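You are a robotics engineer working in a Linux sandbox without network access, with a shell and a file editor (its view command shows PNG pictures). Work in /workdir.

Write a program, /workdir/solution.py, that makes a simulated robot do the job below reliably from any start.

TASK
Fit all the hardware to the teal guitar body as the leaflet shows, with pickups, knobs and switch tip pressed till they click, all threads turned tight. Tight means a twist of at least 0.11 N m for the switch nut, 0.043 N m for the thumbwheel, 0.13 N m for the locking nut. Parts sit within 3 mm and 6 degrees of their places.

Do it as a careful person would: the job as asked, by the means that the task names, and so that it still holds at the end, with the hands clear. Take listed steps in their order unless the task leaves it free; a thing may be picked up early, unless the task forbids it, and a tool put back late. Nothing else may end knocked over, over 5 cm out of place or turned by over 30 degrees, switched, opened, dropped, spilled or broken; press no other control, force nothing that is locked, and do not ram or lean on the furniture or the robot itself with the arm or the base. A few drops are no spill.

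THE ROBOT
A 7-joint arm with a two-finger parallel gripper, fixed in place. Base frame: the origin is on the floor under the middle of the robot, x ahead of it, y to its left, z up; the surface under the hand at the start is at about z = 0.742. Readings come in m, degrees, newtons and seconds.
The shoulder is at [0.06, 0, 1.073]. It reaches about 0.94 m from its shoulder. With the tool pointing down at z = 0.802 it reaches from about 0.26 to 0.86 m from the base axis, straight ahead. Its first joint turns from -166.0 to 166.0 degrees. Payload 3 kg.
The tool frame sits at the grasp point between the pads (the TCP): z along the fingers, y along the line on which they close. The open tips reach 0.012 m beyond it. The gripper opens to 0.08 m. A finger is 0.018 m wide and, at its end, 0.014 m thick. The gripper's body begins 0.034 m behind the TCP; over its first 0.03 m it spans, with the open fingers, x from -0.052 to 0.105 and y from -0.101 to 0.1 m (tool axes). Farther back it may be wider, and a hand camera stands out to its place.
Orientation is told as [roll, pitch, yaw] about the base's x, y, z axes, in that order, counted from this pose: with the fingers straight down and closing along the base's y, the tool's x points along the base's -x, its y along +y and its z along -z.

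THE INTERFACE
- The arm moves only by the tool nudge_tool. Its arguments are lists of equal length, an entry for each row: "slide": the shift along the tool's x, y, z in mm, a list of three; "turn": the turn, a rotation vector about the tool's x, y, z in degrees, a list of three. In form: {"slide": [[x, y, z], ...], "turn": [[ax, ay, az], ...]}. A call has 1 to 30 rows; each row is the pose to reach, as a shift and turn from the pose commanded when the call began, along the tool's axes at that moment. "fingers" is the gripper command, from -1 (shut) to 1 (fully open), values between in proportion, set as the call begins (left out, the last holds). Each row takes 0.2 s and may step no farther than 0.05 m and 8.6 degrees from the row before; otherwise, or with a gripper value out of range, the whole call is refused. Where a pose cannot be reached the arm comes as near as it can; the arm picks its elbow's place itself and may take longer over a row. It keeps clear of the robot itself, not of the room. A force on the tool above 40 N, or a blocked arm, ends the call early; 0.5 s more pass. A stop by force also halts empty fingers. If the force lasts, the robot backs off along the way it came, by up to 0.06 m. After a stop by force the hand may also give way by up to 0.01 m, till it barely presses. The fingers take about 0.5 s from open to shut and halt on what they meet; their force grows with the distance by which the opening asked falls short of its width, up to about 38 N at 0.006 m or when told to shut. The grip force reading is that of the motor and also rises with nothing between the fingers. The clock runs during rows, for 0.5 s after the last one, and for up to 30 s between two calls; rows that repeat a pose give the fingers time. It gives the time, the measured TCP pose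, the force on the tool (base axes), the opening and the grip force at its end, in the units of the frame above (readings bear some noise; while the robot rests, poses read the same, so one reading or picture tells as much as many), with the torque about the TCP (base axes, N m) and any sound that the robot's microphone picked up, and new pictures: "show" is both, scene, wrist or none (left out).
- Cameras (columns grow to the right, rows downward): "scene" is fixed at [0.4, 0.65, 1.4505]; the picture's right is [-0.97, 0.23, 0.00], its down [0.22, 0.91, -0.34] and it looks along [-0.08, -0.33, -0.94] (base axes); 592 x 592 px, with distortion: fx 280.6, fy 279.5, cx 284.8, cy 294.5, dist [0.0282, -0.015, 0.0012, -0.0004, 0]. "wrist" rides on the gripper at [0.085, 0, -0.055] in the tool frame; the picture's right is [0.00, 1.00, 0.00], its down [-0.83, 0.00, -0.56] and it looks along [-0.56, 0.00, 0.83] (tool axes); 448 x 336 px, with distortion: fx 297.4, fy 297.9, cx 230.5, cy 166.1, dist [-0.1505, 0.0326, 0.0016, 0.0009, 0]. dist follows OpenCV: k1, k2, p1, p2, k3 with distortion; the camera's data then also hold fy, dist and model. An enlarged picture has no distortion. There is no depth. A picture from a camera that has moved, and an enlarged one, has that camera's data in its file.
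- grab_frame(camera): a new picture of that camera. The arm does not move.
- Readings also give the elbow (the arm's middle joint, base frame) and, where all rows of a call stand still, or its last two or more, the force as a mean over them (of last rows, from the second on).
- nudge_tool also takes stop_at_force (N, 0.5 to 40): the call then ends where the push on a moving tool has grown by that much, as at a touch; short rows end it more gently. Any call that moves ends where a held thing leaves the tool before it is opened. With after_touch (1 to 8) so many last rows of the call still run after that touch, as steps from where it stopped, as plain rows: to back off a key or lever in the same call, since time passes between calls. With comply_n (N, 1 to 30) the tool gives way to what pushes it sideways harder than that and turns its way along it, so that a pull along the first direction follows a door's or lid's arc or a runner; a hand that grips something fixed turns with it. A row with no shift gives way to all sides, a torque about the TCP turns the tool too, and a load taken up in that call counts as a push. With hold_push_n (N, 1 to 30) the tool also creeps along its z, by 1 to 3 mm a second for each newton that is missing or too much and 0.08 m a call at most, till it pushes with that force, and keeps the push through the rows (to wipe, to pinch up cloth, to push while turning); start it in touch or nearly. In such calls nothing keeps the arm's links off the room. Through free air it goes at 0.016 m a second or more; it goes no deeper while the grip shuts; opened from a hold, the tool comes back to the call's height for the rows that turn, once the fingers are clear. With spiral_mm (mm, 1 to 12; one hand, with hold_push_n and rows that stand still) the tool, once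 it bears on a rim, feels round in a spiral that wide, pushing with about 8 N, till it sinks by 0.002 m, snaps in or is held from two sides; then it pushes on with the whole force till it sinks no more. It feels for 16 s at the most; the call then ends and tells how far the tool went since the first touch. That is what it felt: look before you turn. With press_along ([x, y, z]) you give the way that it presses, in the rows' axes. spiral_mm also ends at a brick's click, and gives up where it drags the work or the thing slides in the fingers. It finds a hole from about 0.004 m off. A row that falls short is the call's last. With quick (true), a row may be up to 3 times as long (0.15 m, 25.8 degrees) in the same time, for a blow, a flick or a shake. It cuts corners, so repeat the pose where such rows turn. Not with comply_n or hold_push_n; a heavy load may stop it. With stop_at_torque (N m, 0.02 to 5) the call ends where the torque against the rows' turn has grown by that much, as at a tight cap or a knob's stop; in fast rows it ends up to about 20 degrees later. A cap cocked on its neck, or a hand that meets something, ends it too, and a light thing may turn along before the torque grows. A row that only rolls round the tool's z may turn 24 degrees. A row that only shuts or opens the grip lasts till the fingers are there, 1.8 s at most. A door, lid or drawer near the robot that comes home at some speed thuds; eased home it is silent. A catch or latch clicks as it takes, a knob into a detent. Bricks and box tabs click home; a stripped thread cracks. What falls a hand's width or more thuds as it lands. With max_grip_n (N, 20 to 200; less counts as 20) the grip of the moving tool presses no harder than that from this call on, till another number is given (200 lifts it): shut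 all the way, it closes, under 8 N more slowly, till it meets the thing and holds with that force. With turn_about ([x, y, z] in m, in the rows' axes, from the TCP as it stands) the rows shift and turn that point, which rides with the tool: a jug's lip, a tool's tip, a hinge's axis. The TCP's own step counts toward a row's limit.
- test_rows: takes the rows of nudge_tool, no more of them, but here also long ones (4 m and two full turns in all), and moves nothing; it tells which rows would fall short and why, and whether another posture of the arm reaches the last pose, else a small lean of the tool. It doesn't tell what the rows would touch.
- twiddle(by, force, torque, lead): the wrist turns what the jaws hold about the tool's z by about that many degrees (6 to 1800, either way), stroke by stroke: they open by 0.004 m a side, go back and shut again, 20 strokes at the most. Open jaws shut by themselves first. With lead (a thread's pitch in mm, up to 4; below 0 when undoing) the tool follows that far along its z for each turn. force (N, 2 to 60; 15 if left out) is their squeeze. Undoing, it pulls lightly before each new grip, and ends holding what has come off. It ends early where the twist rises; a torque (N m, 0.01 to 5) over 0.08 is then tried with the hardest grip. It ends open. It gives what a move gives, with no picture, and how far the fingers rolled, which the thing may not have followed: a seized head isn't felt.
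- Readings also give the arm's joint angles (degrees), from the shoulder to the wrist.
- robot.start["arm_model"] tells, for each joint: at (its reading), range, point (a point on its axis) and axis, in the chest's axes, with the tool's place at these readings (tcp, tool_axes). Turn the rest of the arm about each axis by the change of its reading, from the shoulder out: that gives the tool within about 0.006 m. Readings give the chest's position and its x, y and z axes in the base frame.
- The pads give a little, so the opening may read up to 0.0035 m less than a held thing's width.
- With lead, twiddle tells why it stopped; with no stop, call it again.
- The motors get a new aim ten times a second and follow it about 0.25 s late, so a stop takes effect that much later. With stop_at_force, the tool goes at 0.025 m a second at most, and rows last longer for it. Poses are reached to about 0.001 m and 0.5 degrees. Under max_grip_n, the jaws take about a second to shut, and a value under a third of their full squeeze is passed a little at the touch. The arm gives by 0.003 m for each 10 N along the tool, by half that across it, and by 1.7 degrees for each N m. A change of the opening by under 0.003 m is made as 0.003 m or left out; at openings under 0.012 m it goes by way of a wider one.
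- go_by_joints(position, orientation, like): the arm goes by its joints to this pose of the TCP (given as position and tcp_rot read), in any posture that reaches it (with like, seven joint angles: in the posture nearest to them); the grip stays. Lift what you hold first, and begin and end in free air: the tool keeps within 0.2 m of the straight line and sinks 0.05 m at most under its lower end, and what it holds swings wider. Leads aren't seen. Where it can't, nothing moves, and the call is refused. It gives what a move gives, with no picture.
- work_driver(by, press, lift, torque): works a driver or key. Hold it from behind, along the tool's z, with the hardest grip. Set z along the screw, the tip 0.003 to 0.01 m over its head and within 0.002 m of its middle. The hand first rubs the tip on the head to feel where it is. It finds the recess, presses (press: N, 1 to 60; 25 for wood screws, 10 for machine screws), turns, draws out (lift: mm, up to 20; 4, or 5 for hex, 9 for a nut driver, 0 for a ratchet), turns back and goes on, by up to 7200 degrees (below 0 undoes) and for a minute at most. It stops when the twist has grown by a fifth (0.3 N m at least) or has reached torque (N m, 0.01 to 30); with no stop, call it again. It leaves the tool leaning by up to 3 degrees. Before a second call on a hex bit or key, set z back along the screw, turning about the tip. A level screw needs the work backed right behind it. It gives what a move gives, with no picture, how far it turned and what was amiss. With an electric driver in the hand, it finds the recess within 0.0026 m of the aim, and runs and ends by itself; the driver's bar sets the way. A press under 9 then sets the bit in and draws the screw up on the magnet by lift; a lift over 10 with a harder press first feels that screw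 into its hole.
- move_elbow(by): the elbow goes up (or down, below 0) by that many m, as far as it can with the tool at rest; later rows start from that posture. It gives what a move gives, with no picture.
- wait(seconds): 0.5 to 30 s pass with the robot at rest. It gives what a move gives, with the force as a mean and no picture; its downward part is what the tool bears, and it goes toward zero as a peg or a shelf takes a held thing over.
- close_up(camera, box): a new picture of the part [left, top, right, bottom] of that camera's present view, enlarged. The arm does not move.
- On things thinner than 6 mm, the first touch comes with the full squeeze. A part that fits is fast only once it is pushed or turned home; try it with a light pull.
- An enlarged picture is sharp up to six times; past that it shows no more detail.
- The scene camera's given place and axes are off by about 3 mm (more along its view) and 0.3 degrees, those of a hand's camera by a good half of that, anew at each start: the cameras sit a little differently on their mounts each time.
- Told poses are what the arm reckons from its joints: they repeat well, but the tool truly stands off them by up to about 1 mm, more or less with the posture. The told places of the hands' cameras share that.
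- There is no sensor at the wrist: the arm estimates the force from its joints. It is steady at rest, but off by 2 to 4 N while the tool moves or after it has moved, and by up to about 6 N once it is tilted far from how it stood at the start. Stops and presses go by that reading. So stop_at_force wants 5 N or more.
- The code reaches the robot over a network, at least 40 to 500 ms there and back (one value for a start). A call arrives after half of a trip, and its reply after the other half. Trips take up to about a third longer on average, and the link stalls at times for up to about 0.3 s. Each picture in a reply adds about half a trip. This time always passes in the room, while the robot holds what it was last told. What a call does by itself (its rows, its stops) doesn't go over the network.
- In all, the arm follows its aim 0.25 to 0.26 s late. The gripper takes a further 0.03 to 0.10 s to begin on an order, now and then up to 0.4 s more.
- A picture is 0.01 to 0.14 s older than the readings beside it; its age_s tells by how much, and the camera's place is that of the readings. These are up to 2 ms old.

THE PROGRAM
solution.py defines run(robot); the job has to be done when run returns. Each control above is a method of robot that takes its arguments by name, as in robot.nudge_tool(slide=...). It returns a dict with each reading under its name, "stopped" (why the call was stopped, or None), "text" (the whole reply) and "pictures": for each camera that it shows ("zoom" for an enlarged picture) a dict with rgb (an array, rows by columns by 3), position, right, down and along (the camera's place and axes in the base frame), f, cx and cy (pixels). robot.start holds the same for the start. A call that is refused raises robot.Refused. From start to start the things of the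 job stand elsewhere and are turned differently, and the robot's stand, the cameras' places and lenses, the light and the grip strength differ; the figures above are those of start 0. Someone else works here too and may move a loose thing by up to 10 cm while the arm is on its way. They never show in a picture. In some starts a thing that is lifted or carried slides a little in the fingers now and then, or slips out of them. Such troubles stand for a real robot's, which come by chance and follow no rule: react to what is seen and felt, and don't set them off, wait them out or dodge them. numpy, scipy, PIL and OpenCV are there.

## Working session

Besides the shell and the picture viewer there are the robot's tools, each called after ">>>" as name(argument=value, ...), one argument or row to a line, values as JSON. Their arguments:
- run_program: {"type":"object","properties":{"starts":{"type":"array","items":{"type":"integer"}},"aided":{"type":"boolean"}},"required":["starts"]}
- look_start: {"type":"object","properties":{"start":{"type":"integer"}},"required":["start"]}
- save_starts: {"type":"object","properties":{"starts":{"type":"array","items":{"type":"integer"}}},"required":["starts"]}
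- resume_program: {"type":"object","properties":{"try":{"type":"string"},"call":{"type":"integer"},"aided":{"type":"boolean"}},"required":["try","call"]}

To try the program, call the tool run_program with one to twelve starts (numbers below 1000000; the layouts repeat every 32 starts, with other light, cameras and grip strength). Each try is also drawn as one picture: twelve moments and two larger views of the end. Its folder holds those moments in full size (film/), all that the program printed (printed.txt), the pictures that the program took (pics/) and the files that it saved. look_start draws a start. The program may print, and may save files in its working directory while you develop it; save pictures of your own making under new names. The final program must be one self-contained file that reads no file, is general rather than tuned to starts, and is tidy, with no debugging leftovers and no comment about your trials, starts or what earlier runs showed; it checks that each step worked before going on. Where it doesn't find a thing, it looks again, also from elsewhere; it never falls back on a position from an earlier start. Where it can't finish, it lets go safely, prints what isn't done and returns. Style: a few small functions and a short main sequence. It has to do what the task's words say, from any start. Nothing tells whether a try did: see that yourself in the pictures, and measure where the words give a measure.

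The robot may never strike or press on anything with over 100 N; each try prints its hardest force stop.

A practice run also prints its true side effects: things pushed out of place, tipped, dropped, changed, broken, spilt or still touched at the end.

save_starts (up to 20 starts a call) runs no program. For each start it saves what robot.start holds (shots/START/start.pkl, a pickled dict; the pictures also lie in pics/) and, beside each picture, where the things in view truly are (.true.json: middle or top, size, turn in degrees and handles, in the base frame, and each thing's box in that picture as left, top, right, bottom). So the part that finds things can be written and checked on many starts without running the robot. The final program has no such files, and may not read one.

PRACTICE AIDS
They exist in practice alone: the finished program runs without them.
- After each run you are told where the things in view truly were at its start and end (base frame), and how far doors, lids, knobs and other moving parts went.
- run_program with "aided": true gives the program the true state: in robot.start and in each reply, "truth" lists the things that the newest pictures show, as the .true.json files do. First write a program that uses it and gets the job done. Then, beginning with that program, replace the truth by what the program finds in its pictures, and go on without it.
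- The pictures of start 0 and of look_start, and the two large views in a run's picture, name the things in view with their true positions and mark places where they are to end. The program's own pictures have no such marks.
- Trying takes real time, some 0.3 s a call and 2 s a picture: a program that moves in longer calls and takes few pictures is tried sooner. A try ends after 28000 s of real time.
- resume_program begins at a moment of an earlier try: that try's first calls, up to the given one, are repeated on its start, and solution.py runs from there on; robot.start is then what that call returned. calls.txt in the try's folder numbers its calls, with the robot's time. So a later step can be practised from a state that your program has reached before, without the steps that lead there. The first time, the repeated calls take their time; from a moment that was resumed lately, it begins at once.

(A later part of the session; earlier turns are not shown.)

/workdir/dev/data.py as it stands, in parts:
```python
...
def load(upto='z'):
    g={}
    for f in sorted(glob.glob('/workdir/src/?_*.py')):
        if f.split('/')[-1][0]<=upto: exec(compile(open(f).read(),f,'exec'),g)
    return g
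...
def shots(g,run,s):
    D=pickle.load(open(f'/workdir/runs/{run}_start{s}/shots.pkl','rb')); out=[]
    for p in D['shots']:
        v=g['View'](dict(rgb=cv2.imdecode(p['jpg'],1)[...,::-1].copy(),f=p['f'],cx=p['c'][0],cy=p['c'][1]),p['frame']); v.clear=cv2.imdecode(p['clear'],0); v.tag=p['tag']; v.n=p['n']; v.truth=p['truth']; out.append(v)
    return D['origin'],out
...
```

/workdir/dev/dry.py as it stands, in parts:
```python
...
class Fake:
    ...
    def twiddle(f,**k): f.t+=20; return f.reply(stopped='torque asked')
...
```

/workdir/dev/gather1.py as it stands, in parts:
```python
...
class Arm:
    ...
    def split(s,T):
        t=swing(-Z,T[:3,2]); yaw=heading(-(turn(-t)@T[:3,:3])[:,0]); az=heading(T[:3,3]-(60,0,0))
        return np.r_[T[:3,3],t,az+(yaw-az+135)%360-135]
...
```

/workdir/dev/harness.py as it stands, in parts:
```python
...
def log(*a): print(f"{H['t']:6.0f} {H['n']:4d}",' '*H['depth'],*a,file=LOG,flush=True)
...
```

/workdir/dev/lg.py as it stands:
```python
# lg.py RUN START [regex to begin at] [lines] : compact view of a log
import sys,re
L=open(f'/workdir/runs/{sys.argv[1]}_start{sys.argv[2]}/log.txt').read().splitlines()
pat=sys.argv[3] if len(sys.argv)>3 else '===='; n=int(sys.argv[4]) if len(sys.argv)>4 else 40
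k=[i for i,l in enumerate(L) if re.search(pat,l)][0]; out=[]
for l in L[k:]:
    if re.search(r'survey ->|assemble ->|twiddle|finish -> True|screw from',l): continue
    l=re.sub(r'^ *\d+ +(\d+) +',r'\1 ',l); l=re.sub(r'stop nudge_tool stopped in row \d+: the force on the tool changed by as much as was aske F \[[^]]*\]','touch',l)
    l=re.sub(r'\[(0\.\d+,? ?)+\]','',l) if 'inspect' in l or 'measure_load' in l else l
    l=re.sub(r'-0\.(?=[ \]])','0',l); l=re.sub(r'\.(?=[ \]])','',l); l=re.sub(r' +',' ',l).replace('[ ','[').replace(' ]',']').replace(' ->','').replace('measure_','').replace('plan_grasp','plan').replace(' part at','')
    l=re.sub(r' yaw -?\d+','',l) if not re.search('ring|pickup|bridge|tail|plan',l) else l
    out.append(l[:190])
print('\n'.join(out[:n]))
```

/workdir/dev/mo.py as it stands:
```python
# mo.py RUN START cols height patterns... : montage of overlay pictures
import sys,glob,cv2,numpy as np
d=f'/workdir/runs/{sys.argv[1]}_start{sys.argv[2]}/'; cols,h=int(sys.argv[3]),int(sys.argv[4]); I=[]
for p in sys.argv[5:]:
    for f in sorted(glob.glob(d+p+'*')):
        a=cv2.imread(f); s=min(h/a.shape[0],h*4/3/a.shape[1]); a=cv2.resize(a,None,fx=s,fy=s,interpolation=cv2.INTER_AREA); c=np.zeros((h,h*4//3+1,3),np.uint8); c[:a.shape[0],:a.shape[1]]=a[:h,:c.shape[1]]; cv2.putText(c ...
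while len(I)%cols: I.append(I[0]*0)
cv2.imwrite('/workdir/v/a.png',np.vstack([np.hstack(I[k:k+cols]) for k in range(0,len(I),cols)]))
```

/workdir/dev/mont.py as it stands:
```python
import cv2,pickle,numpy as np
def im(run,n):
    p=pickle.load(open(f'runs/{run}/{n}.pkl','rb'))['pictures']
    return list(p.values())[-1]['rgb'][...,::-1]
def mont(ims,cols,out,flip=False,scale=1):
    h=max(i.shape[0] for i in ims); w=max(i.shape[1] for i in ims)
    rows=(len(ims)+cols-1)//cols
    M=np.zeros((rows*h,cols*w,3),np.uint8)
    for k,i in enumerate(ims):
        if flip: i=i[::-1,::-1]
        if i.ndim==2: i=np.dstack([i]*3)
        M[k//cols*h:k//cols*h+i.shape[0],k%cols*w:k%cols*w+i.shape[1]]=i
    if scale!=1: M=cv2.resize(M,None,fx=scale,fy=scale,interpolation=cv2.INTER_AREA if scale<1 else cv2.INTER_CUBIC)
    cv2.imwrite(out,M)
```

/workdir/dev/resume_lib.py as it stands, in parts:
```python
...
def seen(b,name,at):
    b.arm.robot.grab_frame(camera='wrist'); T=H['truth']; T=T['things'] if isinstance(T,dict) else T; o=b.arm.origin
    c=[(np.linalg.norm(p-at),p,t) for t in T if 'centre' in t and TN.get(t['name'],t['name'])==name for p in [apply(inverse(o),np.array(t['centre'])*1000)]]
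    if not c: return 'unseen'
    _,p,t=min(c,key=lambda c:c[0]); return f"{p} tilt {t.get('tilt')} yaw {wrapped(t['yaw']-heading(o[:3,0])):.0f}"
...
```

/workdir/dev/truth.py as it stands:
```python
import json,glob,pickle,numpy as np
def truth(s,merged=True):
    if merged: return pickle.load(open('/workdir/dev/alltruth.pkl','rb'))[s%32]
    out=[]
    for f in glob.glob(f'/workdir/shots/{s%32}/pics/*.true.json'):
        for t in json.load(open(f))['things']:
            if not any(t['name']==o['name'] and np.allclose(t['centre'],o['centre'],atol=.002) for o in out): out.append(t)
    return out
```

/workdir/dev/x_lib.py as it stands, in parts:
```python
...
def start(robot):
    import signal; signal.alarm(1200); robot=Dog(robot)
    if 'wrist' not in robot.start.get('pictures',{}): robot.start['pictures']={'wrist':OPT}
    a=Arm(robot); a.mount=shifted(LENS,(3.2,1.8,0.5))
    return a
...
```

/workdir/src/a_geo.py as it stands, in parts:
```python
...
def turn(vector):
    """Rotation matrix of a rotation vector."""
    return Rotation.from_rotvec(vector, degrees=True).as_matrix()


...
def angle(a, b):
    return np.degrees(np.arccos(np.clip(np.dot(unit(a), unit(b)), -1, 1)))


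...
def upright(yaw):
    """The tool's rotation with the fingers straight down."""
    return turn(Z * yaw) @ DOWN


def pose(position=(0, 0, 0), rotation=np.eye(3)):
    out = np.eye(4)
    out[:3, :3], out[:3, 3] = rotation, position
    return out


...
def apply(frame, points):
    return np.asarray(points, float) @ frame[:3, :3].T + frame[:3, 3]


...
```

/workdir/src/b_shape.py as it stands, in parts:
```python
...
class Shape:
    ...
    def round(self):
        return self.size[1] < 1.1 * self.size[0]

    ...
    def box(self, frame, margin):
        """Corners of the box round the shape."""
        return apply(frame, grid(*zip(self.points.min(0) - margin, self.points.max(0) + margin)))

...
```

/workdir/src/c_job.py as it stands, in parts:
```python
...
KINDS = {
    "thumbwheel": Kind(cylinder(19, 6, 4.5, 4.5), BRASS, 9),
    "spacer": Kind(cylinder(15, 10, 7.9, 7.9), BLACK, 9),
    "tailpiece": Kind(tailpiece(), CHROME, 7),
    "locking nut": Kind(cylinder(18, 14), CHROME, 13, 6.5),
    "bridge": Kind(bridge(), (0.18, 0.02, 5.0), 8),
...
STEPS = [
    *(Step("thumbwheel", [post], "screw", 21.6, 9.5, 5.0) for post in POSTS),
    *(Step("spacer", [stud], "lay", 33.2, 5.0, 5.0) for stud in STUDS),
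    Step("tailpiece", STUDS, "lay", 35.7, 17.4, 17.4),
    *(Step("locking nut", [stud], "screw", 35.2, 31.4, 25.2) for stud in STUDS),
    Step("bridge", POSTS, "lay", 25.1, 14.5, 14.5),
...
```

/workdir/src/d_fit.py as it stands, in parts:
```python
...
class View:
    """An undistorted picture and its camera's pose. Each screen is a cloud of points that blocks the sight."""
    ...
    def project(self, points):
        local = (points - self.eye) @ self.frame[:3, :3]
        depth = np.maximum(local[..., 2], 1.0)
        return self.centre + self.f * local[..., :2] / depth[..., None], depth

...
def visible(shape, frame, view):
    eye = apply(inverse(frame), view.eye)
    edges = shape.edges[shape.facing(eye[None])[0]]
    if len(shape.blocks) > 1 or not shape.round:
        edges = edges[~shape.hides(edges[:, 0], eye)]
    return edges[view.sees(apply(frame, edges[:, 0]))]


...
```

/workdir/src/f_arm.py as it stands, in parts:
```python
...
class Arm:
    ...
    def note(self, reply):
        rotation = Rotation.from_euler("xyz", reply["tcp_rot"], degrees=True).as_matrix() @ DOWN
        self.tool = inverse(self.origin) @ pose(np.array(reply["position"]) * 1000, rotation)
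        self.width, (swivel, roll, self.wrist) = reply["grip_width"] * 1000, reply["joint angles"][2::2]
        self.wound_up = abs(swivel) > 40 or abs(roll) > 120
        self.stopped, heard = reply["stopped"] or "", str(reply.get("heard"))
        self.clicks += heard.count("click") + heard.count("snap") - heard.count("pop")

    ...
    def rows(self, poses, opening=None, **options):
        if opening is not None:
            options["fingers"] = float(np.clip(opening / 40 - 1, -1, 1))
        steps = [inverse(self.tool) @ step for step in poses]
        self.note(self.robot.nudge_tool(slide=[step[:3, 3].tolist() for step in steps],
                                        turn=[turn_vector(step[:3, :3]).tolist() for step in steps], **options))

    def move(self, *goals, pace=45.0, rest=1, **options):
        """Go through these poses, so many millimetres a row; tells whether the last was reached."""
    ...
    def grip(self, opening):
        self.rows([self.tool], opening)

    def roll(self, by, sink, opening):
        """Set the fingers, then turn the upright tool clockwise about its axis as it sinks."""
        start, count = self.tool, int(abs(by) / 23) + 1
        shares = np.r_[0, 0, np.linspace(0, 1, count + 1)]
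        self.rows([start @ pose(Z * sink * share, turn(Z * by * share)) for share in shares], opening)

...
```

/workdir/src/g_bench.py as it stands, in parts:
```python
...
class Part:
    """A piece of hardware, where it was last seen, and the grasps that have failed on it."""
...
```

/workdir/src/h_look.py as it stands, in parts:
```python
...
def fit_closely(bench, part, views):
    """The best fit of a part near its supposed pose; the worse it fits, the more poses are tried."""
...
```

```bash
cd /workdir/dev; cat rb.py; cat e1.py; sed -n 325,345p ../runs/023_start126/calls.txt; grep -n -B3 -A2 twiddle x4.py | head -40; ls ../runs | tr '\n' ' ' | cut -c1-1500
```

```text
# rb.py experiment.py : solution.py = src + harness + resume lib + experiment
import sys,glob
src=''.join(open(f).read() for f in sorted(glob.glob('/workdir/src/?_*.py')))+open('/workdir/dev/harness.py').read()+open('/workdir/dev/resume_lib.py').read()+open(sys.argv[1]).read()
open('/workdir/solution.py','w').write(src); compile(src,'s','exec')
FOLDER='017_start7'
def experiment(b):
    a=b.arm; place=pose((115.4,-41.5,-.1)); step=STEPS[6]; kind=KINDS[step.name]; pitch=6.2/6; width=18; height=step.touch
    def tq(): return H['last']['wrist_torque'][2]
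    def centre(height,yaw): a.move(pose(place[:3,3]+Z*(height+kind.lift),upright(yaw)),pace=8,opening=width+9)
    a.grip(25); centre(height,90); print('start',seen(b,step.name,place[:3,3]))
    for k in range(9):
        a.roll(-185-a.wrist,0,width+9); t0=tq()
        a.rows([pose(place[:3,3]+Z*(height+kind.lift),upright(a.posture(a.tool)[6]))]); t1=tq()
        a.roll(285,pitch*285/360,width-4); t2=tq(); F=H['last']['ft_force']; g=H['last']['gripper_force']; height=max(height-pitch*285/360,step.home)
        a.grip(width+9); print(k,t0,t1,t2,tq(),F,g,seen(b,step.name,place[:3,3]))
    a.roll(-45-a.wrist,0,width+9)
    for by,force in ((120,15),(120,35)):
        centre(step.home+.7,135); a.note(a.robot.twiddle(by=by,force=force,torque=TWIST,lead=pitch)); r=H['last']; print('tw',force,r['stopped'],r['fingers rolled'],r['strokes'],r['time_s'],seen(b,step.name,place[:3,3]))
    for by in (20,20,-60,30,30,30):
        centre(step.home+.7,135); t1=tq(); a.roll(by,0,0); t2=tq(); g=H['last']['gripper_force']; a.note(a.robot.wait(seconds=1)); t3=tq(); a.grip(width+9); print('hard',by,t1,t2,t3,tq(),g,seen(b,step.name,place[:3,3]))
    for force in (15,35):
        centre(step.home+.7,135); a.roll(-60,0,0); a.grip(width+9); print('back',seen(b,step.name,place[:3,3])); t=H['t']
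        a.note(a.robot.twiddle(by=240,force=force,torque=TWIST,lead=pitch)); r=H['last']; print('tw',force,r['stopped'],r['fingers rolled'],r['strokes'],r['time_s']-t,seen(b,step.name,place[:3,3]))
325 720.0 s nudge_tool
326 721.0 s nudge_tool
327 725.5 s nudge_tool
328 729.7 s nudge_tool
329 730.7 s nudge_tool
330 735.2 s nudge_tool
331 738.0 s nudge_tool
332 739.8 s nudge_tool
333 771.8 s twiddle
334 773.3 s nudge_tool
335 776.8 s nudge_tool
336 777.0 s close_up
337 781.0 s nudge_tool
338 781.2 s close_up
339 785.0 s nudge_tool
340 786.8 s nudge_tool
341 787.9 s nudge_tool
342 845.1 s twiddle
343 846.6 s nudge_tool
344 848.5 s nudge_tool
345 848.7 s close_up
25-        seat(a,name,P,h); g=shifted(P,Z*(h+up))
26-        for tq in (.05,.12,.2,.3,.5,.9):
27-            a.move(pose(g[:3,3],a.tool[:3,:3]))
28:            a.note(robot.twiddle(by=720,force=15,torque=tq,lead=lead)); r=a.reply
29-            print(name,tq,r['fingers rolled'],r['strokes'],(r['stopped'] or '')[:90],snd(r),tr(name,P[:3,3]),r['time_s'])
30-            if snd(r) and 'crack' in str(snd(r)): break
003_start1 004_start0 005_start0 006_start0 007_start4 008_start0 008_start1 008_start2 008_start3 008_start4 008_start5 009_start0 009_start32 010_start0 010_start32 010_start64 010_start96 011_start0 012_start0 013_start0 014_start0 014_start128 014_start32 014_start64 014_start96 015_start1 015_start12 015_start14 015_start2 015_start21 015_start25 015_start27 015_start28 015_start30 015_start32 015_start5 015_start7 016_start0 016_start1 016_start13 016_start14 016_start2 016_start23 016_start30 016_start33 016_start4 016_start5 016_start6 016_start9 017_start1 017_start12 017_start21 017_start23 017_start30 017_start7 018_start7 019_start30 020_start15 020_start17 020_start22 020_start3 020_start31 020_start37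 020_start44 020_start53 020_start55 020_start59 020_start62 020_start8 021_start12 021_start14 021_start17 021_start21 021_start22 021_start27 021_start30 021_start7 022_start10 022_start11 022_start16 022_start18 022_start19 022_start20 022_start24 022_start26 022_start49 022_start54 022_start91 022_start94 023_start103 023_start107 023_start108 023_start110 023_start118 023_start119 023_start120 023_start122 023_start123 023_start126 023_start29 023_start97 
```

```bash
cd /workdir/dev; cat resume_lib.py; python3 lg.py 023 108 '==== tailpiece' 50 | cut -c1-170; grep -E "survey ->" ../runs/023_start108/log.txt | grep -oE "^ *[0-9]+ +[0-9]+|tailpiece [^;]*" | tr '\n' ' '
```

```text
# ---- resume harness: RUN (folder) and experiment(bench) are defined by the experiment file
def restore(robot,folder):
    import types
    s=int(folder.split('start')[-1]); D=pickle.load(open(f'/workdir/runs/{folder}/shots.pkl','rb'))
    st=dict(D.get('start') or pickle.load(open(f'/workdir/shots/{s}/start.pkl','rb')))
    dog=Dog(robot,LIMIT,1500); dog.start=st; b=Bench(dog); H['bench']=b; H['t0']=time.time(); b.arm.rebase(D['origin']); b.arm.note(robot.start); b.arm.clicks=0
    txt=open(f'/workdir/runs/{folder}/log.txt').read()
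    b.arm.mount=pose(np.array(re.search(r'calibrate -> \[(.*?)\]',txt)[1].split(),float))@LENS
    b.cast=np.array(re.search(r'cast \[(.*?)\]',txt)[1].split(),float)/100
    return b
def seen(b,name,at):
    b.arm.robot.grab_frame(camera='wrist'); T=H['truth']; T=T['things'] if isinstance(T,dict) else T; o=b.arm.origin
    c=[(np.linalg.norm(p-at),p,t) for t in T if 'centre' in t and TN.get(t['name'],t['name'])==name for p in [apply(inverse(o),np.array(t['centre'])*1000)]]
    if not c: return 'unseen'
    _,p,t=min(c,key=lambda c:c[0]); return f"{p} tilt {t.get('tilt')} yaw {wrapped(t['yaw']-heading(o[:3,0])):.0f}"
def run(robot):
    b=restore(robot,FOLDER)
    try: experiment(b)
    except BaseException: print(traceback.format_exc()[-900:])
    finally: pickle.dump(dict(shots=H['shots'],looks=H.get('looks'),origin=b.arm.origin),open('shots.pkl','wb'))
291 assemble ==== tailpiece (115, 41, 0)
296 inspect tailpiece False score 0.43 [296.8 237.5 -36.3] tilt 3 yaw 138 [no truth]
296 survey [297 238] ('tailpiece',)
316 inspect tailpiece False score 0.20 [] [-162.2 312.4 -31.9] tilt 103 yaw -74 [no truth]
323 unwind [43.2, 10.1, 11.8, 128.0, -2.9, 42.4, 2.1] [49.4, 9.9, 5.6, 128.3, -1.3, 42.1, 0.9]
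326 inspect tailpiece False score 0.18 [429.8 319.5 -37.3] tilt 8 yaw 90 [no truth]
333 inspect tailpiece False score 0.20 [285.9 126.3 -30.8] tilt 96 yaw 3 [no truth]
339 inspect tailpiece False score 0.17 [385.3 -122.2 -33.1] tilt 81 yaw 2 [no truth]
339 survey [320 -55] ('tailpiece',)
367 unwind [86.1, 11.5, -31.2, 128.3, 8.7, 42.4, -5.8] [53.1, 9.7, 1.8, 128.6, -0.1, 41.7, -0.1]
370 inspect tailpiece False score 0.21 [385.2 -139.4 -33.5] tilt 81 yaw 4 [no truth]
370 survey [320 165] ('tailpiece',)
394 inspect tailpiece False score 0.44 [296.7 237.6 -36] tilt 4 yaw 138 [no truth]
394 survey [297 238] ('tailpiece',)
415 survey [-320 165] ('tailpiece',)
436 survey [-320 -55] ('tailpiece',)
457 survey [0 -55] ('tailpiece',)
477 survey [0 60] ('tailpiece',)
499 unwind [30.9, 10.6, 24.2, 128.6, -6.4, 41.7, 4.5] [52.3, 9.9, 2.7, 128.3, -0.7, 42.0, 0.5]
505 inspect tailpiece False score 0.11 [7.2 12.7 -7.4] tilt 89 yaw -5 [no truth]
505 survey [-540 -55] ('tailpiece',)
525 survey [540 -55] ('tailpiece',)
547 survey [540 165] ('tailpiece',)
567 assemble TROUBLE it was not found
567 assemble ==== locking nut (115, 41, 0)
571 inspect locking nut True score 0.38 [337 35.1 -26.7] tilt 1 [no truth]
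571 plan cost 2 lean 1 yaw 179 open 25 [0 0 13] axis [0 0 0] depths [0 0 0] reach -38
576 pick True shut 16.7 w 16.7 [337.3 34.8 8] tilt 1
578 load [1.6 0 13.2] axis [-0.2 0.8 0] was [0.8 0 13.3] w 16.7 [no truth]
581 stop touch at [116.9 41.1 46.5]
581 lower True w 16.7 [117 39.7 33.3] tilt 0 place [117 40.3 1.1]
607 screw True
612 inspect locking nut True score 0.43 [117.3 39.7 27.3] tilt 0 [no truth]
612 assemble ==== locking nut (115, -41, 0)
616 inspect locking nut True score 0.38 [285.4 -44.3 -27.1] tilt 2 [no truth]
616 plan cost 1 lean 2 yaw 88 open 25 [0 0 13] axis [0 0 0] depths [0 0 0] reach -24
621 pick True shut 17.1 w 17.1 [284.8 -44.3 7.9] tilt 2
622 stop stopped in row 5: the held thing left the tool; the commanded pose is at [116.9 -41.3 63.3]
622 travel MISSED [116.8 -41.5 63.2] at [116.9 -41.3 63.3] joints [64.7, 13.9, -14.5, 140.6, 6.9, 26.1, -0.4]
622 lower False w 0.0 empty place [116.8 -41.6 1.4]
627 inspect locking nut False score 0.26 [268.8 206.7 -39.4] tilt 13 [no truth]
627 survey [269 207] ('locking nut',)
652 inspect locking nut True score 0.38 [148.2 -37.5 9.2] tilt 179 [no truth]
652 plan cost 114 lean 27 yaw 163 open 25 [0 0 9] axis [0 152 0] depths [0 0 0] reach -67
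657 pick True shut 17.1 w 17.1 [148.3 -37.7 44.5] tilt 179
657 set_down 
659 load [-0.1 0 9.1] axis [1.1 153.7 0] was [-0.1 0 8.5] w 17.1 [no truth]
661 stop touch at [78.4 -101.8 17.8]
669 inspect locking nut True score 0.35 [75.9 -99.4 10.3] tilt 87 [no truth]
669 plan cost 37 lean 31 yaw 166 open 25 [0 0 9] axis [0 56 0] depths [0 0 0] reach -68
    43   32 tailpiece 0.17 [ 385 -122  -33] 81     82   54 tailpiece 0.42 [297 238 -36] 3 tailpiece 0.18 [286 126 -30] 96    116   74 tailpiece 0.20 [-162  312  -32] 103    159   98    673  316 tailpiece 0.19 [430 320 -37] 8 tailpiece 0.18 [286 126 -31] 96    778  361 tailpiece 0.18 [ 385 -139  -33] 81    834  390 tailpiece 0.43 [297 238 -36] 4 tailpiece 0.20 [290 125 -32] 102    880  415 tailpiece 0.19 [430 319 -37] 9 tailpiece 0.18 [285 126 -29] 87    929  436    961  457    996  477   1036  497 tailpiece 0.15 [ 7 13 -7] 89   1106  525   1140  547   1172  567 tailpiece 0.19 [430 319 -37] 9   1365  647 tailpiece 0.44 [297 237 -36] 0 tailpiece 0.16 [285 126 -16] 91   1644  760 tailpiece 0.46 [297 237 -36] 1 
```

```bash
cd /workdir/dev; ls ../runs/023_start108 | grep no_tail | tr '\n' ' '; python3 mo.py 023 108 3 330 $(ls ../runs/023_start108 | grep no_tail | head -3 | tr '\n' ' '); grep -A14 "^def tailpiece" ../src/b_shape.py; grep -E "inspect -> tailpiece" ../runs/023_start108/log.txt | head -1
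```

```text
o039_no_tailpiece.jpg o040_no_tailpiece.jpg o041_no_tailpiece.jpg o042_no_tailpiece.jpg o043_no_tailpiece.jpg o044_no_tailpiece.jpg o045_no_tailpiece.jpg o046_no_tailpiece.jpg o047_no_tailpiece.jpg o048_no_tailpiece.jpg o049_no_tailpiece.jpg o050_no_tailpiece.jpg o051_no_tailpiece.jpg o052_no_tailpiece.jpg o053_no_tailpiece.jpg o054_no_tailpiece.jpg o055_no_tailpiece.jpg o056_no_tailpiece.jpg o057_no_tailpiece.jpg def tailpiece():
    shape = slab(18, 102, 7.8, -7.5, 0.5)
    arch = [np.array((8.5 * np.cos(a), 0, 0.5 + 7 * np.sin(a))) for a in np.linspace(0, np.pi, 13)]
    faces = [unit(np.cross(Y, b - a)) for a, b in zip(arch, arch[1:])]
    for end in (-1, 1):
        shape.mark(4.1, (0, 41 * end, 0.5)).mark(4.1, (0, 41 * end, -7.5), below=True)
        shape.line(arch[0] + Y * 28.6 * end, arch[-1] + Y * 28.6 * end, Y * end, Y * end)
        for a, b, face in zip(arch, arch[1:], faces):
            shape.line(a + Y * 28.6 * end, b + Y * 28.6 * end, Y * end, face)
    for spot, before, after in zip(arch[1:], faces, faces[1:]):
        shape.line(spot - Y * 28.6, spot + Y * 28.6, before, after, True)
    shape.blocks.append((inverse(pose((0, 0, 0.5), turn(X * 90))), np.array([1.5, 0]), 6.6, -28.6, 28.6))
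    return shape


   650  296   inspect -> tailpiece False score 0.43 [0.46, 0.38, 0.39, 0.41, 0.4, 0.39] [296.8 237.5 -36.3] tilt 3 yaw 138 [no truth]
```

View /workdir/v/a.png

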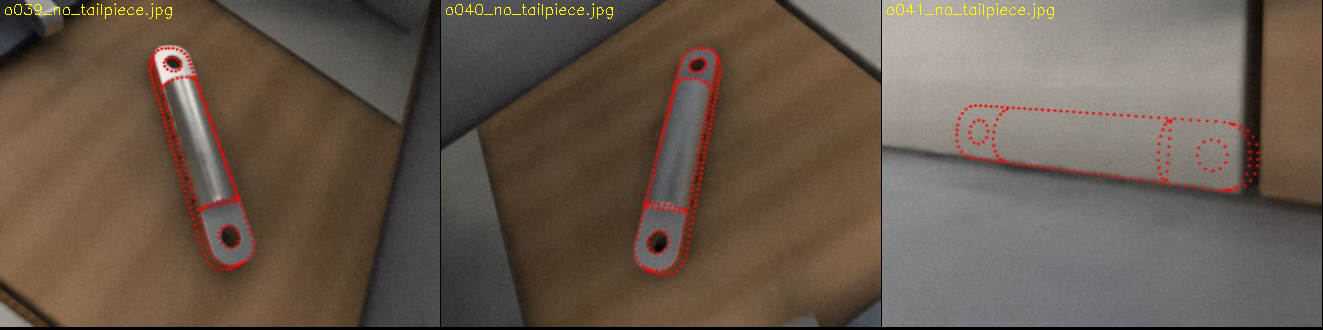

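```bash
cd /workdir/dev; cat data.py | head -40; cat t38.py; cat > t40.py <<'EOF'
from data import *
import types
g=load(); globals().update(g)
D=pickle.load(open('/workdir/runs/023_start108/shots.pkl','rb'))
def V(p):
    v=View(dict(rgb=cv2.imdecode(p['jpg'],1)[...,::-1].copy(),f=p['f'],cx=p['c'][0],cy=p['c'][1]),p['frame']); v.clear=cv2.imdecode(p['clear'],0); return v
for L in D['looks']:
    if L['name']=='tailpiece' and L['after']>.4:
        vs=[V(p) for p in D['shots'] if L['n']<p['n']<=L['end']]; part=Part(L['name'],L['guess'],L['score']); b=types.SimpleNamespace(cast=L['cast'])
        s,f=fit_closely(b,part,vs); print(s,f[:3,3],angle(f[:3,2],Z),Part(L['name'],f,1).lowest,[ (v.eye-f[:3,3]).round() for v in vs])
print(D['origin'][:3,3])
EOF
python3 t40.py
```

```text
import pickle,sys,cv2,glob,numpy as np
sys.path.insert(0,'/workdir/dev')
from truth import truth
from mont import mont
np.set_printoptions(precision=2,suppress=True,linewidth=200)
def load(upto='z'):
    g={}
    for f in sorted(glob.glob('/workdir/src/?_*.py')):
        if f.split('/')[-1][0]<=upto: exec(compile(open(f).read(),f,'exec'),g)
    return g
def old_survey(g,s,run='015'):
    D=pickle.load(open(f'/workdir/runs/{run}_start{s}/data.pkl','rb')); body=D['body']; body[2,3]=784; back=g['inverse'](body); grid=g['grid']
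    def un(p):
        tool=back@p['tool']; scr=[g['apply'](tool,grid((-10,10),np.array([39,70])*sd,(13,-37))) for sd in (-1,1)]
        scr+=[np.r_[grid(np.linspace(x0,x1,9),[164,322],[-44]),grid(np.linspace(x0,x1,9),[322],[243]),grid(np.linspace(x0,x1,9),[243],[100])] for x0,x1 in ((-213,213),(-720,-437))]
        return g['View'](dict(rgb=cv2.imdecode(p['png'],1),f=p['f'],cx=p['c'][0],cy=p['c'][1]),back@p['frame'],scr)
    return body,[[[un(p) for p in gr] for gr in G] for c,G in D['patches']]
NAMES={'small pickup ring':'small ring','large pickup ring':'large ring','switch washer':'washer'}
def true_parts(g,s,body):
    return [(NAMES.get(t['name'],t['name']),g['apply'](g['inverse'](body),np.array(t['centre'])*1000),t['tilt'],t['yaw']-g['heading'](body[:3,0])) for t in truth(s)]
def shots(g,run,s):
    D=pickle.load(open(f'/workdir/runs/{run}_start{s}/shots.pkl','rb')); out=[]
    for p in D['shots']:
        v=g['View'](dict(rgb=cv2.imdecode(p['jpg'],1)[...,::-1].copy(),f=p['f'],cx=p['c'][0],cy=p['c'][1]),p['frame']); v.clear=cv2.imdecode(p['clear'],0); v.tag=p['tag']; v.n=p['n']; v.truth=p['truth']; out.append(v)
    return D['origin'],out
def surveys(V):
    S={}
    for v in V:
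        t=[t for t in v.tag if t[0]=='survey']
        if t: S.setdefault(t[0][1:],[]).append(v)
    return [(k[0],np.array(k[1].strip('[]').split(),float),[vs[i:i+4] for i in range(0,len(vs),4)]) for k,vs in S.items()]
def ortho(g,views,centre,half,z,res=.5):
    ax=np.arange(-half,half,res); G=np.stack(np.meshgrid(centre[0]+ax,centre[1]-ax),-1); G=np.dstack([G,np.full(G.shape[:2],z)]); I=np.zeros(G.shape,np.uint8)
    for v in views:
        px=v.project(G)[0]; m=g['lookup'](v.clear,px)>0; I[m]=g['lookup'](v.rgb,px)[m][:,::-1]
    return I
from bi import *
D=dataset(); R=collections.defaultdict(lambda:collections.defaultdict(list)); t=time.time()
D=[l for l in D if l['after']<.46 or label(l)!='real'][int(sys.argv[1])::int(sys.argv[2])]
for l in D:
    lb=label(l); V=vw(l); p=Part(l['name'],l['guess'],l['score']); s,f=fit_closely(types.SimpleNamespace(cast=l['cast']),p,V); f=right_way_up(p.kind,f,V)
    if lb=='lost' or lb=='real' and (apart(f,l['frame'])>1 or angle(f[:3,2],l['frame'][:3,2])>5) or lb=='fake' and s>.27:
        print(lb,l['key'],l['n'],l['name'],f'{l["after"]:.2f}->{s:.2f}',l['frame'][:3,3].round(1),f[:3,3].round(1),round(angle(l['frame'][:3,2],Z)),round(angle(f[:3,2],Z)),l['true'] and (l['true'][1].round(1),l['true'][2]))
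    R[l['name']]['fake' if lb=='fake' else 'real'].append(s)
for n in R: print(f'{n:14s} real',np.sort(R[n]['real'])[:3],'fake',np.sort(R[n]['fake'])[::-1][:3])
print(len(D),time.time()-t)
0.39989723979293623 [294.25 239.96 -42.08] 157.19055941984996 -49.93038179528525 [array([ 96.,  -2., 150.]), array([  4., -97., 151.])]
0.4351120723420105 [293.61 240.48 -44.53] 157.16895215829533 -52.521330079499194 [array([ 97.,  -2., 155.]), array([  3., -98., 155.])]
[322.99 478.47 781.9 ]
```

```bash
cd /workdir/dev; cat >> t40.py <<'EOF'
ob=g['best']
def bb(fits):
    fits=list(fits)
    if len(fits)>4: print('  ',[(round(s,2),round(angle(f[:3,2],Z)),round(float(f[2,3]),1)) for s,f in fits if np.shape(f)==(4,4)])
    return ob(fits)
g['best']=bb
for L in D['looks']:
    if L['name']=='tailpiece' and L['after']>.4:
        vs=[V(p) for p in D['shots'] if L['n']<p['n']<=L['end']]; part=Part(L['name'],L['guess'],L['score']); b=types.SimpleNamespace(cast=L['cast'])
        s,f=fit_closely(b,part,vs); print('--')
I=[]
for v in vs:
    a=v.rgb[...,::-1].copy(); px=v.project(part.shape.box(part.frame,2))[0]; lo=np.maximum(px.min(0).astype(int),0); hi=px.max(0).astype(int)
    for fr in (None,part.frame,f):
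        c=cv2.resize(a,None,fx=3,fy=3,interpolation=cv2.INTER_CUBIC)
        if fr is not None:
            for p in v.project(apply(fr,visible(part.shape,fr,v)[::1,0]))[0]: cv2.circle(c,(int(p[0]*3+1.5),int(p[1]*3+1.5)),1,(0,0,255),-1)
        c=c[lo[1]*3:hi[1]*3,lo[0]*3:hi[0]*3]; I.append(cv2.resize(c,(int(c.shape[1]*620/c.shape[0]),620)))
cv2.imwrite('/workdir/v/a.png',np.hstack(I))
EOF
python3 t40.py
```

```text
0.39989723979293623 [294.25 239.96 -42.08] 157.19055941984996 -49.93038179528525 [array([ 96.,  -2., 150.]), array([  4., -97., 151.])]
0.4351120723420105 [293.61 240.48 -44.53] 157.16895215829533 -52.521330079499194 [array([ 97.,  -2., 155.]), array([  3., -98., 155.])]
[322.99 478.47 781.9 ]
   [(0.45, 3, -34.8), (0.37, 12, -35.4), (0.46, 3, -34.7), (0.23, 73, -35.3), (0.23, 85, -34.3)]
   [(np.float64(0.38), 3, -34.5), (np.float64(0.38), 3, -34.5), (np.float64(0.27), 23, -31.6), (np.float64(0.4), 157, -42.1), (np.float64(0.38), 156, -42.8), (np.float64(0.4), 177, -41.6), (np.float64(0.38), 3, -34.5)]
--
   [(0.45, 3, -34.8), (0.38, 15, -35.7), (0.46, 3, -34.8), (0.23, 73, -35.7), (0.23, 86, -34.3)]
   [(np.float64(0.38), 3, -34.5), (np.float64(0.38), 3, -34.5), (np.float64(0.25), 5, -30.5), (np.float64(0.44), 157, -44.5), (np.float64(0.4), 157, -42.6), (np.float64(0.41), 177, -41.6), (np.float64(0.41), 154, -47.1)]
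--
```

View /workdir/v/a.png

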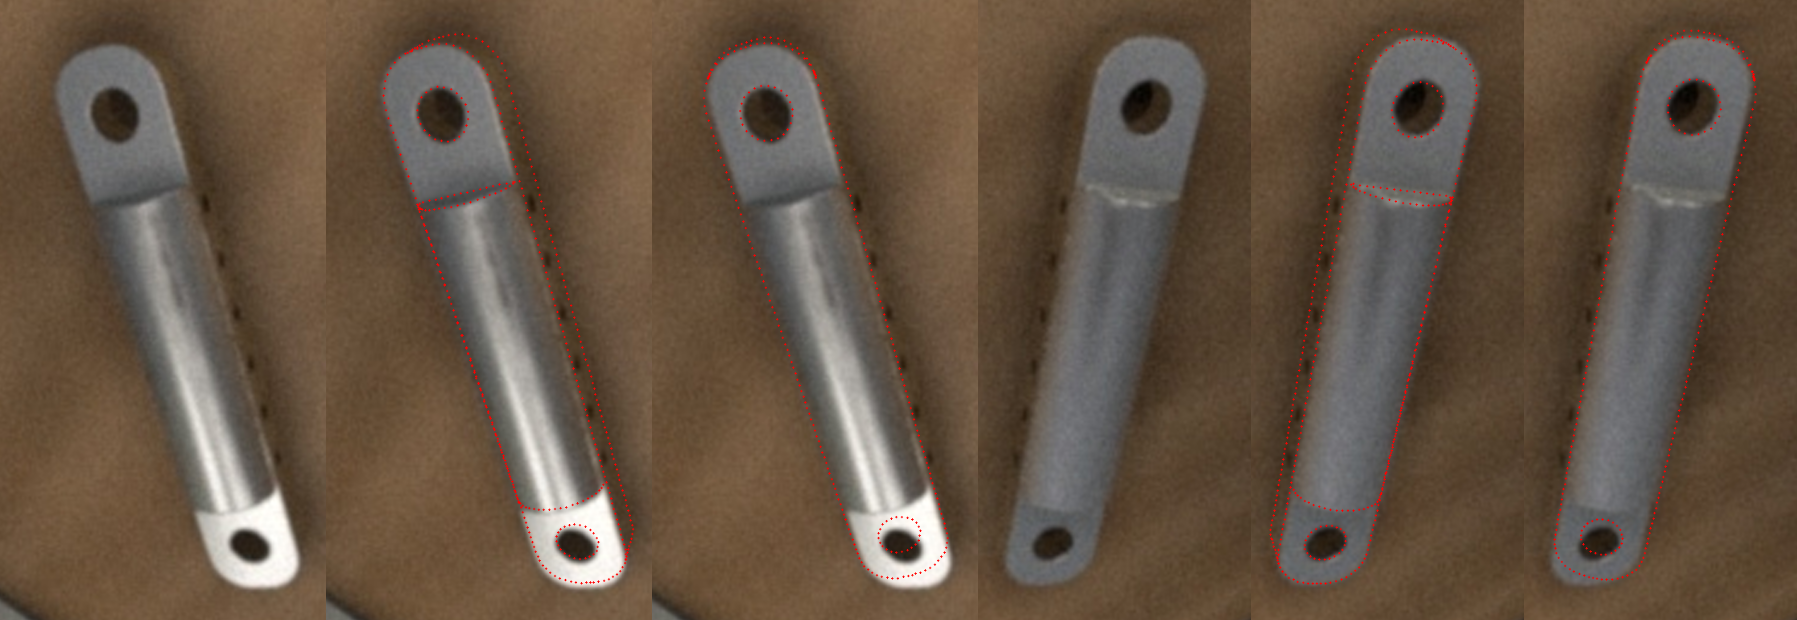

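```bash
cd /workdir/dev; cat > e3.py <<'EOF'
FOLDER='023_start126'
def experiment(b):
    a=b.arm; place=pose((116.4,40.1,0)); step=STEPS[5]; kind=KINDS[step.name]; pitch=6.2/6; width=18
    def tq(): return round(H['last']['wrist_torque'][2],3)
    def centre(yaw=135,dz=0.7): a.move(pose(place[:3,3]+Z*(step.home+dz+kind.lift),upright(yaw)),pace=8,opening=width+9)
    def S(): return seen(b,step.name,place[:3,3])
    print('start',a.tool[:3,3],S())
    def tw(by,force,torque):
        centre(); t=H['t']; a.note(a.robot.twiddle(by=by,force=force,torque=torque,lead=pitch)); r=H['last']; print('tw',by,force,torque,'|',(r['stopped'] or '-')[:60],r['fingers rolled'],r['strokes'],round(r['time_s']-t),S()); return r
    r=tw(240,32,.19); print(r['text'])
    for by,dz in ((12,.7),(25,.7),(25,-1.5),(25,-3),(-40,.7),(25,.7),(25,.7),(25,.7)):
        centre(135,dz); t1=tq(); a.grip(0); t1b=tq(); a.roll(by,0,0); t2=tq(); g=H['last']['gripper_force']; w=a.width; F=H['last']['ft_force']; a.note(a.robot.wait(seconds=1)); t3=tq(); a.grip(width+9); print('hard',by,dz,'|',t1,t1b,t2,t3,tq(),'grip',g,round(w,1),F,S())
    for force,torque in ((32,.17),(32,.15),(60,.19),(15,.19),(15,.15)): tw(120,force,torque)
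    for lim in (.15,.18):
        centre(); t1=tq(); a.grip(0); start=a.tool; a.rows([start@pose(rotation=turn(Z*k)) for k in np.linspace(2,40,20)],stop_at_torque=lim); t2=tq(); st=a.stopped[:60]; an=angle(start[:3,0],a.tool[:3,0]); a.grip(width+9); print('stop_at',lim,t1,t2,tq(),st,round(an),S())
EOF
python3 rb.py e3.py
```

```text
(no output)
```

>>> resume_program(
  try="023_start126",
  call=332,
  aided=true,
)

```text
start 126: the program ran to its end; ended at 943 s after 79 calls; force stops 0; side effects: none; picture: runs/024_start126/film.png
truly, at the start (base frame, m): small pickup ring middle [0.026, 0.592, 0.757], turned 45.0 degrees; large pickup ring middle [0.074, 0.64, 0.757], turned 45.0 degrees; bridge middle [0.666, 0.284, 0.746], turned 152.0 degrees; tailpiece middle [0.581, 0.199, 0.753], turned 10.0 degrees; spacer middle [0.69, 0.458, 0.745], turned -20.0 degrees; spacer middle [0.556, 0.211, 0.753], turned -98.0 degrees; neck pickup middle [0.094, 0.802, 0.757], turned -129.0 degrees; bridge pickup middle [0.227, 0.806, 0.753], turned 35.0 degrees; thumbwheel middle [0.484, 0.297, 0.758], turned -45.0 degrees; locking nut middle [0.511, 0.252, 0.755], turned -102.0 degrees; thumbwheel middle [0.448, 0.262, 0.758], turned -45.0 degrees; locking nut middle [0.47, 0.194, 0.755], turned -24.0 degrees; volume knob middle [0.506, 0.165, 0.755], turned 96.0 degrees; tone knob middle [0.432, 0.165, 0.755], turned -177.0 degrees; volume knob middle [0.431, 0.095, 0.755], turned -99.0 degrees; tone knob middle [0.48, 0.119, 0.753], turned -67.0 degrees
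truly, at the end (base frame, m): small pickup ring middle [0.026, 0.592, 0.757], turned 45.0 degrees; large pickup ring middle [0.074, 0.64, 0.757], turned 45.0 degrees; bridge middle [0.666, 0.284, 0.746], turned 152.0 degrees; tailpiece middle [0.369, 0.358, 0.801], turned -46.0 degrees; spacer middle [0.398, 0.387, 0.789], turned -21.0 degrees; spacer middle [0.339, 0.33, 0.789], turned -66.0 degrees; neck pickup middle [0.094, 0.802, 0.757], turned -129.0 degrees; bridge pickup middle [0.227, 0.806, 0.753], turned 35.0 degrees; thumbwheel middle [0.361, 0.419, 0.789], turned -127.0 degrees; locking nut middle [0.398, 0.387, 0.809], turned -123.0 degrees; thumbwheel middle [0.308, 0.367, 0.789], turned 23.0 degrees; locking nut middle [0.47, 0.193, 0.755], turned -24.0 degrees; volume knob middle [0.506, 0.165, 0.755], turned 96.0 degrees; tone knob middle [0.432, 0.164, 0.755], turned -177.0 degrees; volume knob middle [0.431, 0.095, 0.755], turned -99.0 degrees; tone knob middle [0.48, 0.118, 0.753], turned -68.0 degrees
start [116.5  40.9  39.6] [116.4  39.6  25. ] tilt 0 yaw 111
tw 240 32 0.19 | - 240.0 5 28 [116.4  39.6  25. ] tilt 0 yaw -70
time_s: 769.5
position: [0.3996, 0.3891, 0.8217]
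tcp_rot: [0.1, -0.6, 17.0]
ft_force: [-1.6, -1.1, -0.8]
mean force: [-1.68, -0.11, -0.27]
wrist_torque: [0.01, 0.01, 0.07]
grip_width: 0.0273
gripper_force: 0.2
joint angles: [51.9, 20.6, -2.7, 134.2, 1.7, 24.8, 30.8]
elbow: [0.1789, 0.1459, 1.3402]
chest position: [-0.0001, 0.0, 1.0731]
chest axes: [[1.0, 0.0, 0.0], [0.0, 1.0, 0.0], [0.0, 0.0, 1.0]]
fingers rolled: 240.0
strokes: 5
hard 12 0.7 | -0.07 -0.08 0.08 0.04 0.02 grip 22.6 16.8 [-0.1, 0.1, -0.7] [116.4  39.6  25. ] tilt 0 yaw -71
hard 25 0.7 | -0.06 -0.06 0.08 0.04 0.04 grip 22.8 17.0 [-2.1, -0.3, 1.9] [116.4  39.6  25. ] tilt 0 yaw -71
hard 25 -1.5 | -0.02 0.02 0.06 -0.03 -0.09 grip 21.3 17.2 [-4.4, -0.9, 5.0] [115.7  38.9  25. ] tilt 0 yaw -75
hard 25 -3 | 0.01 -0.06 0.11 0.03 0.0 grip 21.9 17.4 [-2.0, -0.5, 2.3] [116.4  38.2  25. ] tilt 0 yaw -74
hard -40 0.7 | 0.0 -0.04 -0.02 0.02 0.04 grip 21.6 16.8 [-7.2, -3.3, 1.7] [116.4  38.2  25. ] tilt 0 yaw -74
hard 25 0.7 | 0.07 0.08 0.03 0.01 -0.03 grip 21.8 17.0 [-5.0, 0.4, 1.4] [117.1  38.9  25. ] tilt 0 yaw -74
hard 25 0.7 | 0.06 0.04 0.17 0.08 0.11 grip 21.8 17.0 [-0.9, 0.8, -0.4] [117.1  38.9  25. ] tilt 0 yaw -74
hard 25 0.7 | -0.06 -0.03 0.19 0.18 0.11 grip 22.2 17.0 [0.5, -0.5, 0.4] [117.1  38.9  25. ] tilt 0 yaw -74
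tw 120 32 0.17 | the twist at the wrist rose to the torque asked for 19.0 2 13 [117.1  38.9  25. ] tilt 0 yaw -75
tw 120 32 0.15 | the twist at the wrist rose to the torque asked for 2.0 2 12 [116.4  38.2  25. ] tilt 0 yaw -75
tw 120 60 0.19 | - 120.0 3 19 [116.4  38.2  25. ] tilt 0 yaw -76
tw 120 15 0.19 | - 120.0 3 19 [117.1  37.5  25. ] tilt 0 yaw -77
tw 120 15 0.15 | the twist at the wrist rose to the torque asked for 17.0 2 12 [117.1  37.5  25. ] tilt 0 yaw -77
stop_at 0.15 0.1 -0.11 -0.16  40 [117.1  37.5  25. ] tilt 0 yaw -78
stop_at 0.18 -0.1 -0.12 -0.02 stopped in row 3: the torque grew by the amount asked; the c 3 [117.1  37.5  25. ] tilt 0 yaw -78
```

```bash
cd /workdir/dev; cat > s2.py <<'EOF'
import glob,re,collections,sys
C=collections.defaultdict(collections.Counter)
for f in sorted(sum((glob.glob(f'/workdir/runs/{r}_start*/log.txt') for r in sys.argv[1:]),[])):
    name=None; sp=0; ev=[]
    for l in open(f):
        m=re.search(r'assemble ==== ([a-z ]+) \(',l)
        if m: name=m[1]; sp=0
        if 'spiral' in l: sp+=1
        m=re.search(r'lower -> (\w+) w ([\d.]+)',l)
        if m:
            key=m[1]+('' if not sp else f'+sp{sp}')+(' lost' if 'empty' in l else ''); C[name][key]+=1
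            if m[1]=='False' and 'empty' not in l: ev.append((name,sp))
            sp=0
        if 'finish -> False' in l: C[name]['finishF']+=1; ev.append((name,'fin'))
    if ev: print(f.split('/')[3],ev)
for n in C: print(n,dict(C[n]))
EOF
python3 s2.py 020 021 022 023; sed -n 1,209p ../src/b_shape.py | grep -A22 "^def peg"; grep -A12 "^def rod" ../src/b_shape.py; grep -A16 "^def cavity" ../src/b_shape.py;  grep -A12 "^def pickup" ../src/b_shape.py
```

```text
020_start3 [('spacer', 2)]
020_start59 [('tailpiece', 'fin'), ('tailpiece', 'fin'), ('tailpiece', 'fin'), ('tailpiece', 'fin'), ('tailpiece', 'fin'), ('tailpiece', 'fin')]
020_start62 [('tailpiece', 'fin'), ('tailpiece', 'fin'), ('tailpiece', 'fin'), ('tailpiece', 'fin'), ('tailpiece', 'fin'), ('tailpiece', 'fin'), ('neck pickup', 2)]
022_start24 [('locking nut', 0)]
023_start108 [('spacer', 0)]
023_start120 [('tailpiece', 0)]
023_start29 [('bridge', 'fin'), ('bridge', 'fin'), ('bridge', 'fin'), ('bridge', 'fin'), ('bridge', 'fin'), ('bridge', 'fin'), ('neck pickup', 2), ('neck pickup', 2), ('neck pickup', 2), ('neck pickup', 2), ('neck pickup', 2), ('neck pickup', 2)]
thumbwheel {'True': 72}
spacer {'True+sp1': 6, 'True': 62, 'False+sp2': 1, 'False': 1}
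tailpiece {'True': 36, 'True+sp1': 7, 'finishF': 12, 'False lost': 1, 'False': 1}
locking nut {'True': 67, 'True+sp1': 2, 'False lost': 6, 'False': 1}
bridge {'True': 21, 'True+sp1': 18, 'finishF': 6}
bridge pickup {'True': 35, 'True+sp3': 1, 'False lost': 1}
neck pickup {'True': 24, 'True+sp1': 9, 'False+sp2': 7, 'True+sp2': 1}
large ring {'True': 21, 'True+sp1': 13, 'False lost': 2, 'True+sp2': 1}
small ring {'True+sp1': 18, 'True': 17}
washer {'True': 35}
switch nut {'True': 35}
switch tip {'True': 34}
volume knob {'True': 54, 'True+sp1': 16}
tone knob {'True': 51, 'True+sp1': 19, 'False lost': 1}
def peg(*profiles):
    return functools.reduce(Shape.block, profiles, Shape(0.5))


def cavity(width, length):
    return Shape(1.0).mark(3, (0, 0, 0), core=(width / 2 - 3, length / 2 - 3))


def leaflet():
    """The lower edge and the sides of a sheet that leans back."""
    shape, corners = Shape(4.0), [(-210, 114, 283), (-210, 0, 0), (210, 0, 0), (210, 114, 283)]
    for start, end in zip(corners, corners[1:]):
        shape.line(start, end, -Y, -Y)
    return shape


def pads(opening):
    """The edges of the finger pads that the hand camera sees."""
    shape = Shape(0.5)
    lines = [((8.83, 1, 9.8), (8.83, 13, 9.8)), ((8.83, 1, -5.4), (8.83, 7, -5.4)),
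             ((-8.6, 1, -5.5), (-8.6, 7, -5.5)), ((9.05, 9.35, -4.5), (9.05, 9.35, 8)),
             ((8.95, 14.28, -4.5), (8.95, 14.28, 8)), ((-8.55, 0, -5), (-8.55, 0, -1))]
    for side in (-1, 1):
def rod(diameter, low, high, top=0.0, bottom=0.0):
    """Profile of a cylinder with chamfers."""
    radius = diameter / 2
    corners = [(radius - bottom, low), (radius, low + bottom), (radius, high - top), (radius - top, high)]
    return list(dict.fromkeys(corners))


def cylinder(diameter, height, cap=0.0, bore=0.0):
    shape = Shape(max(0.5, diameter / 36)).block(rod(diameter, -height / 2, height / 2, 0.6, 0.6))
    if cap:
        shape.mark(cap / 2, Z * height / 2)
    return shape.mark(bore / 2, -Z * height / 2, below=True) if bore else shape

def cavity(width, length):
    return Shape(1.0).mark(3, (0, 0, 0), core=(width / 2 - 3, length / 2 - 3))


def leaflet():
    """The lower edge and the sides of a sheet that leans back."""
    shape, corners = Shape(4.0), [(-210, 114, 283), (-210, 0, 0), (210, 0, 0), (210, 114, 283)]
    for start, end in zip(corners, corners[1:]):
        shape.line(start, end, -Y, -Y)
    return shape


def pads(opening):
    """The edges of the finger pads that the hand camera sees."""
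    shape = Shape(0.5)
    lines = [((8.83, 1, 9.8), (8.83, 13, 9.8)), ((8.83, 1, -5.4), (8.83, 7, -5.4)),
             ((-8.6, 1, -5.5), (-8.6, 7, -5.5)), ((9.05, 9.35, -4.5), (9.05, 9.35, 8)),
def pickup(width, length, pitch):
    shape = slab(width, length, 5, -13, 13)
    for k in range(6):
        shape.mark(2.1, (0, (k - 2.5) * pitch, 13.3))
    return shape


def ring(width, length, inner_width, inner_length):
    return slab(width, length, 3, -2.5, 2.5).mark(4, Z * 2.5, core=(inner_width / 2 - 4, inner_length / 2 - 4))


def bridge():
    shape = slab(13, 88, 5, -6.5, 2.5)
```

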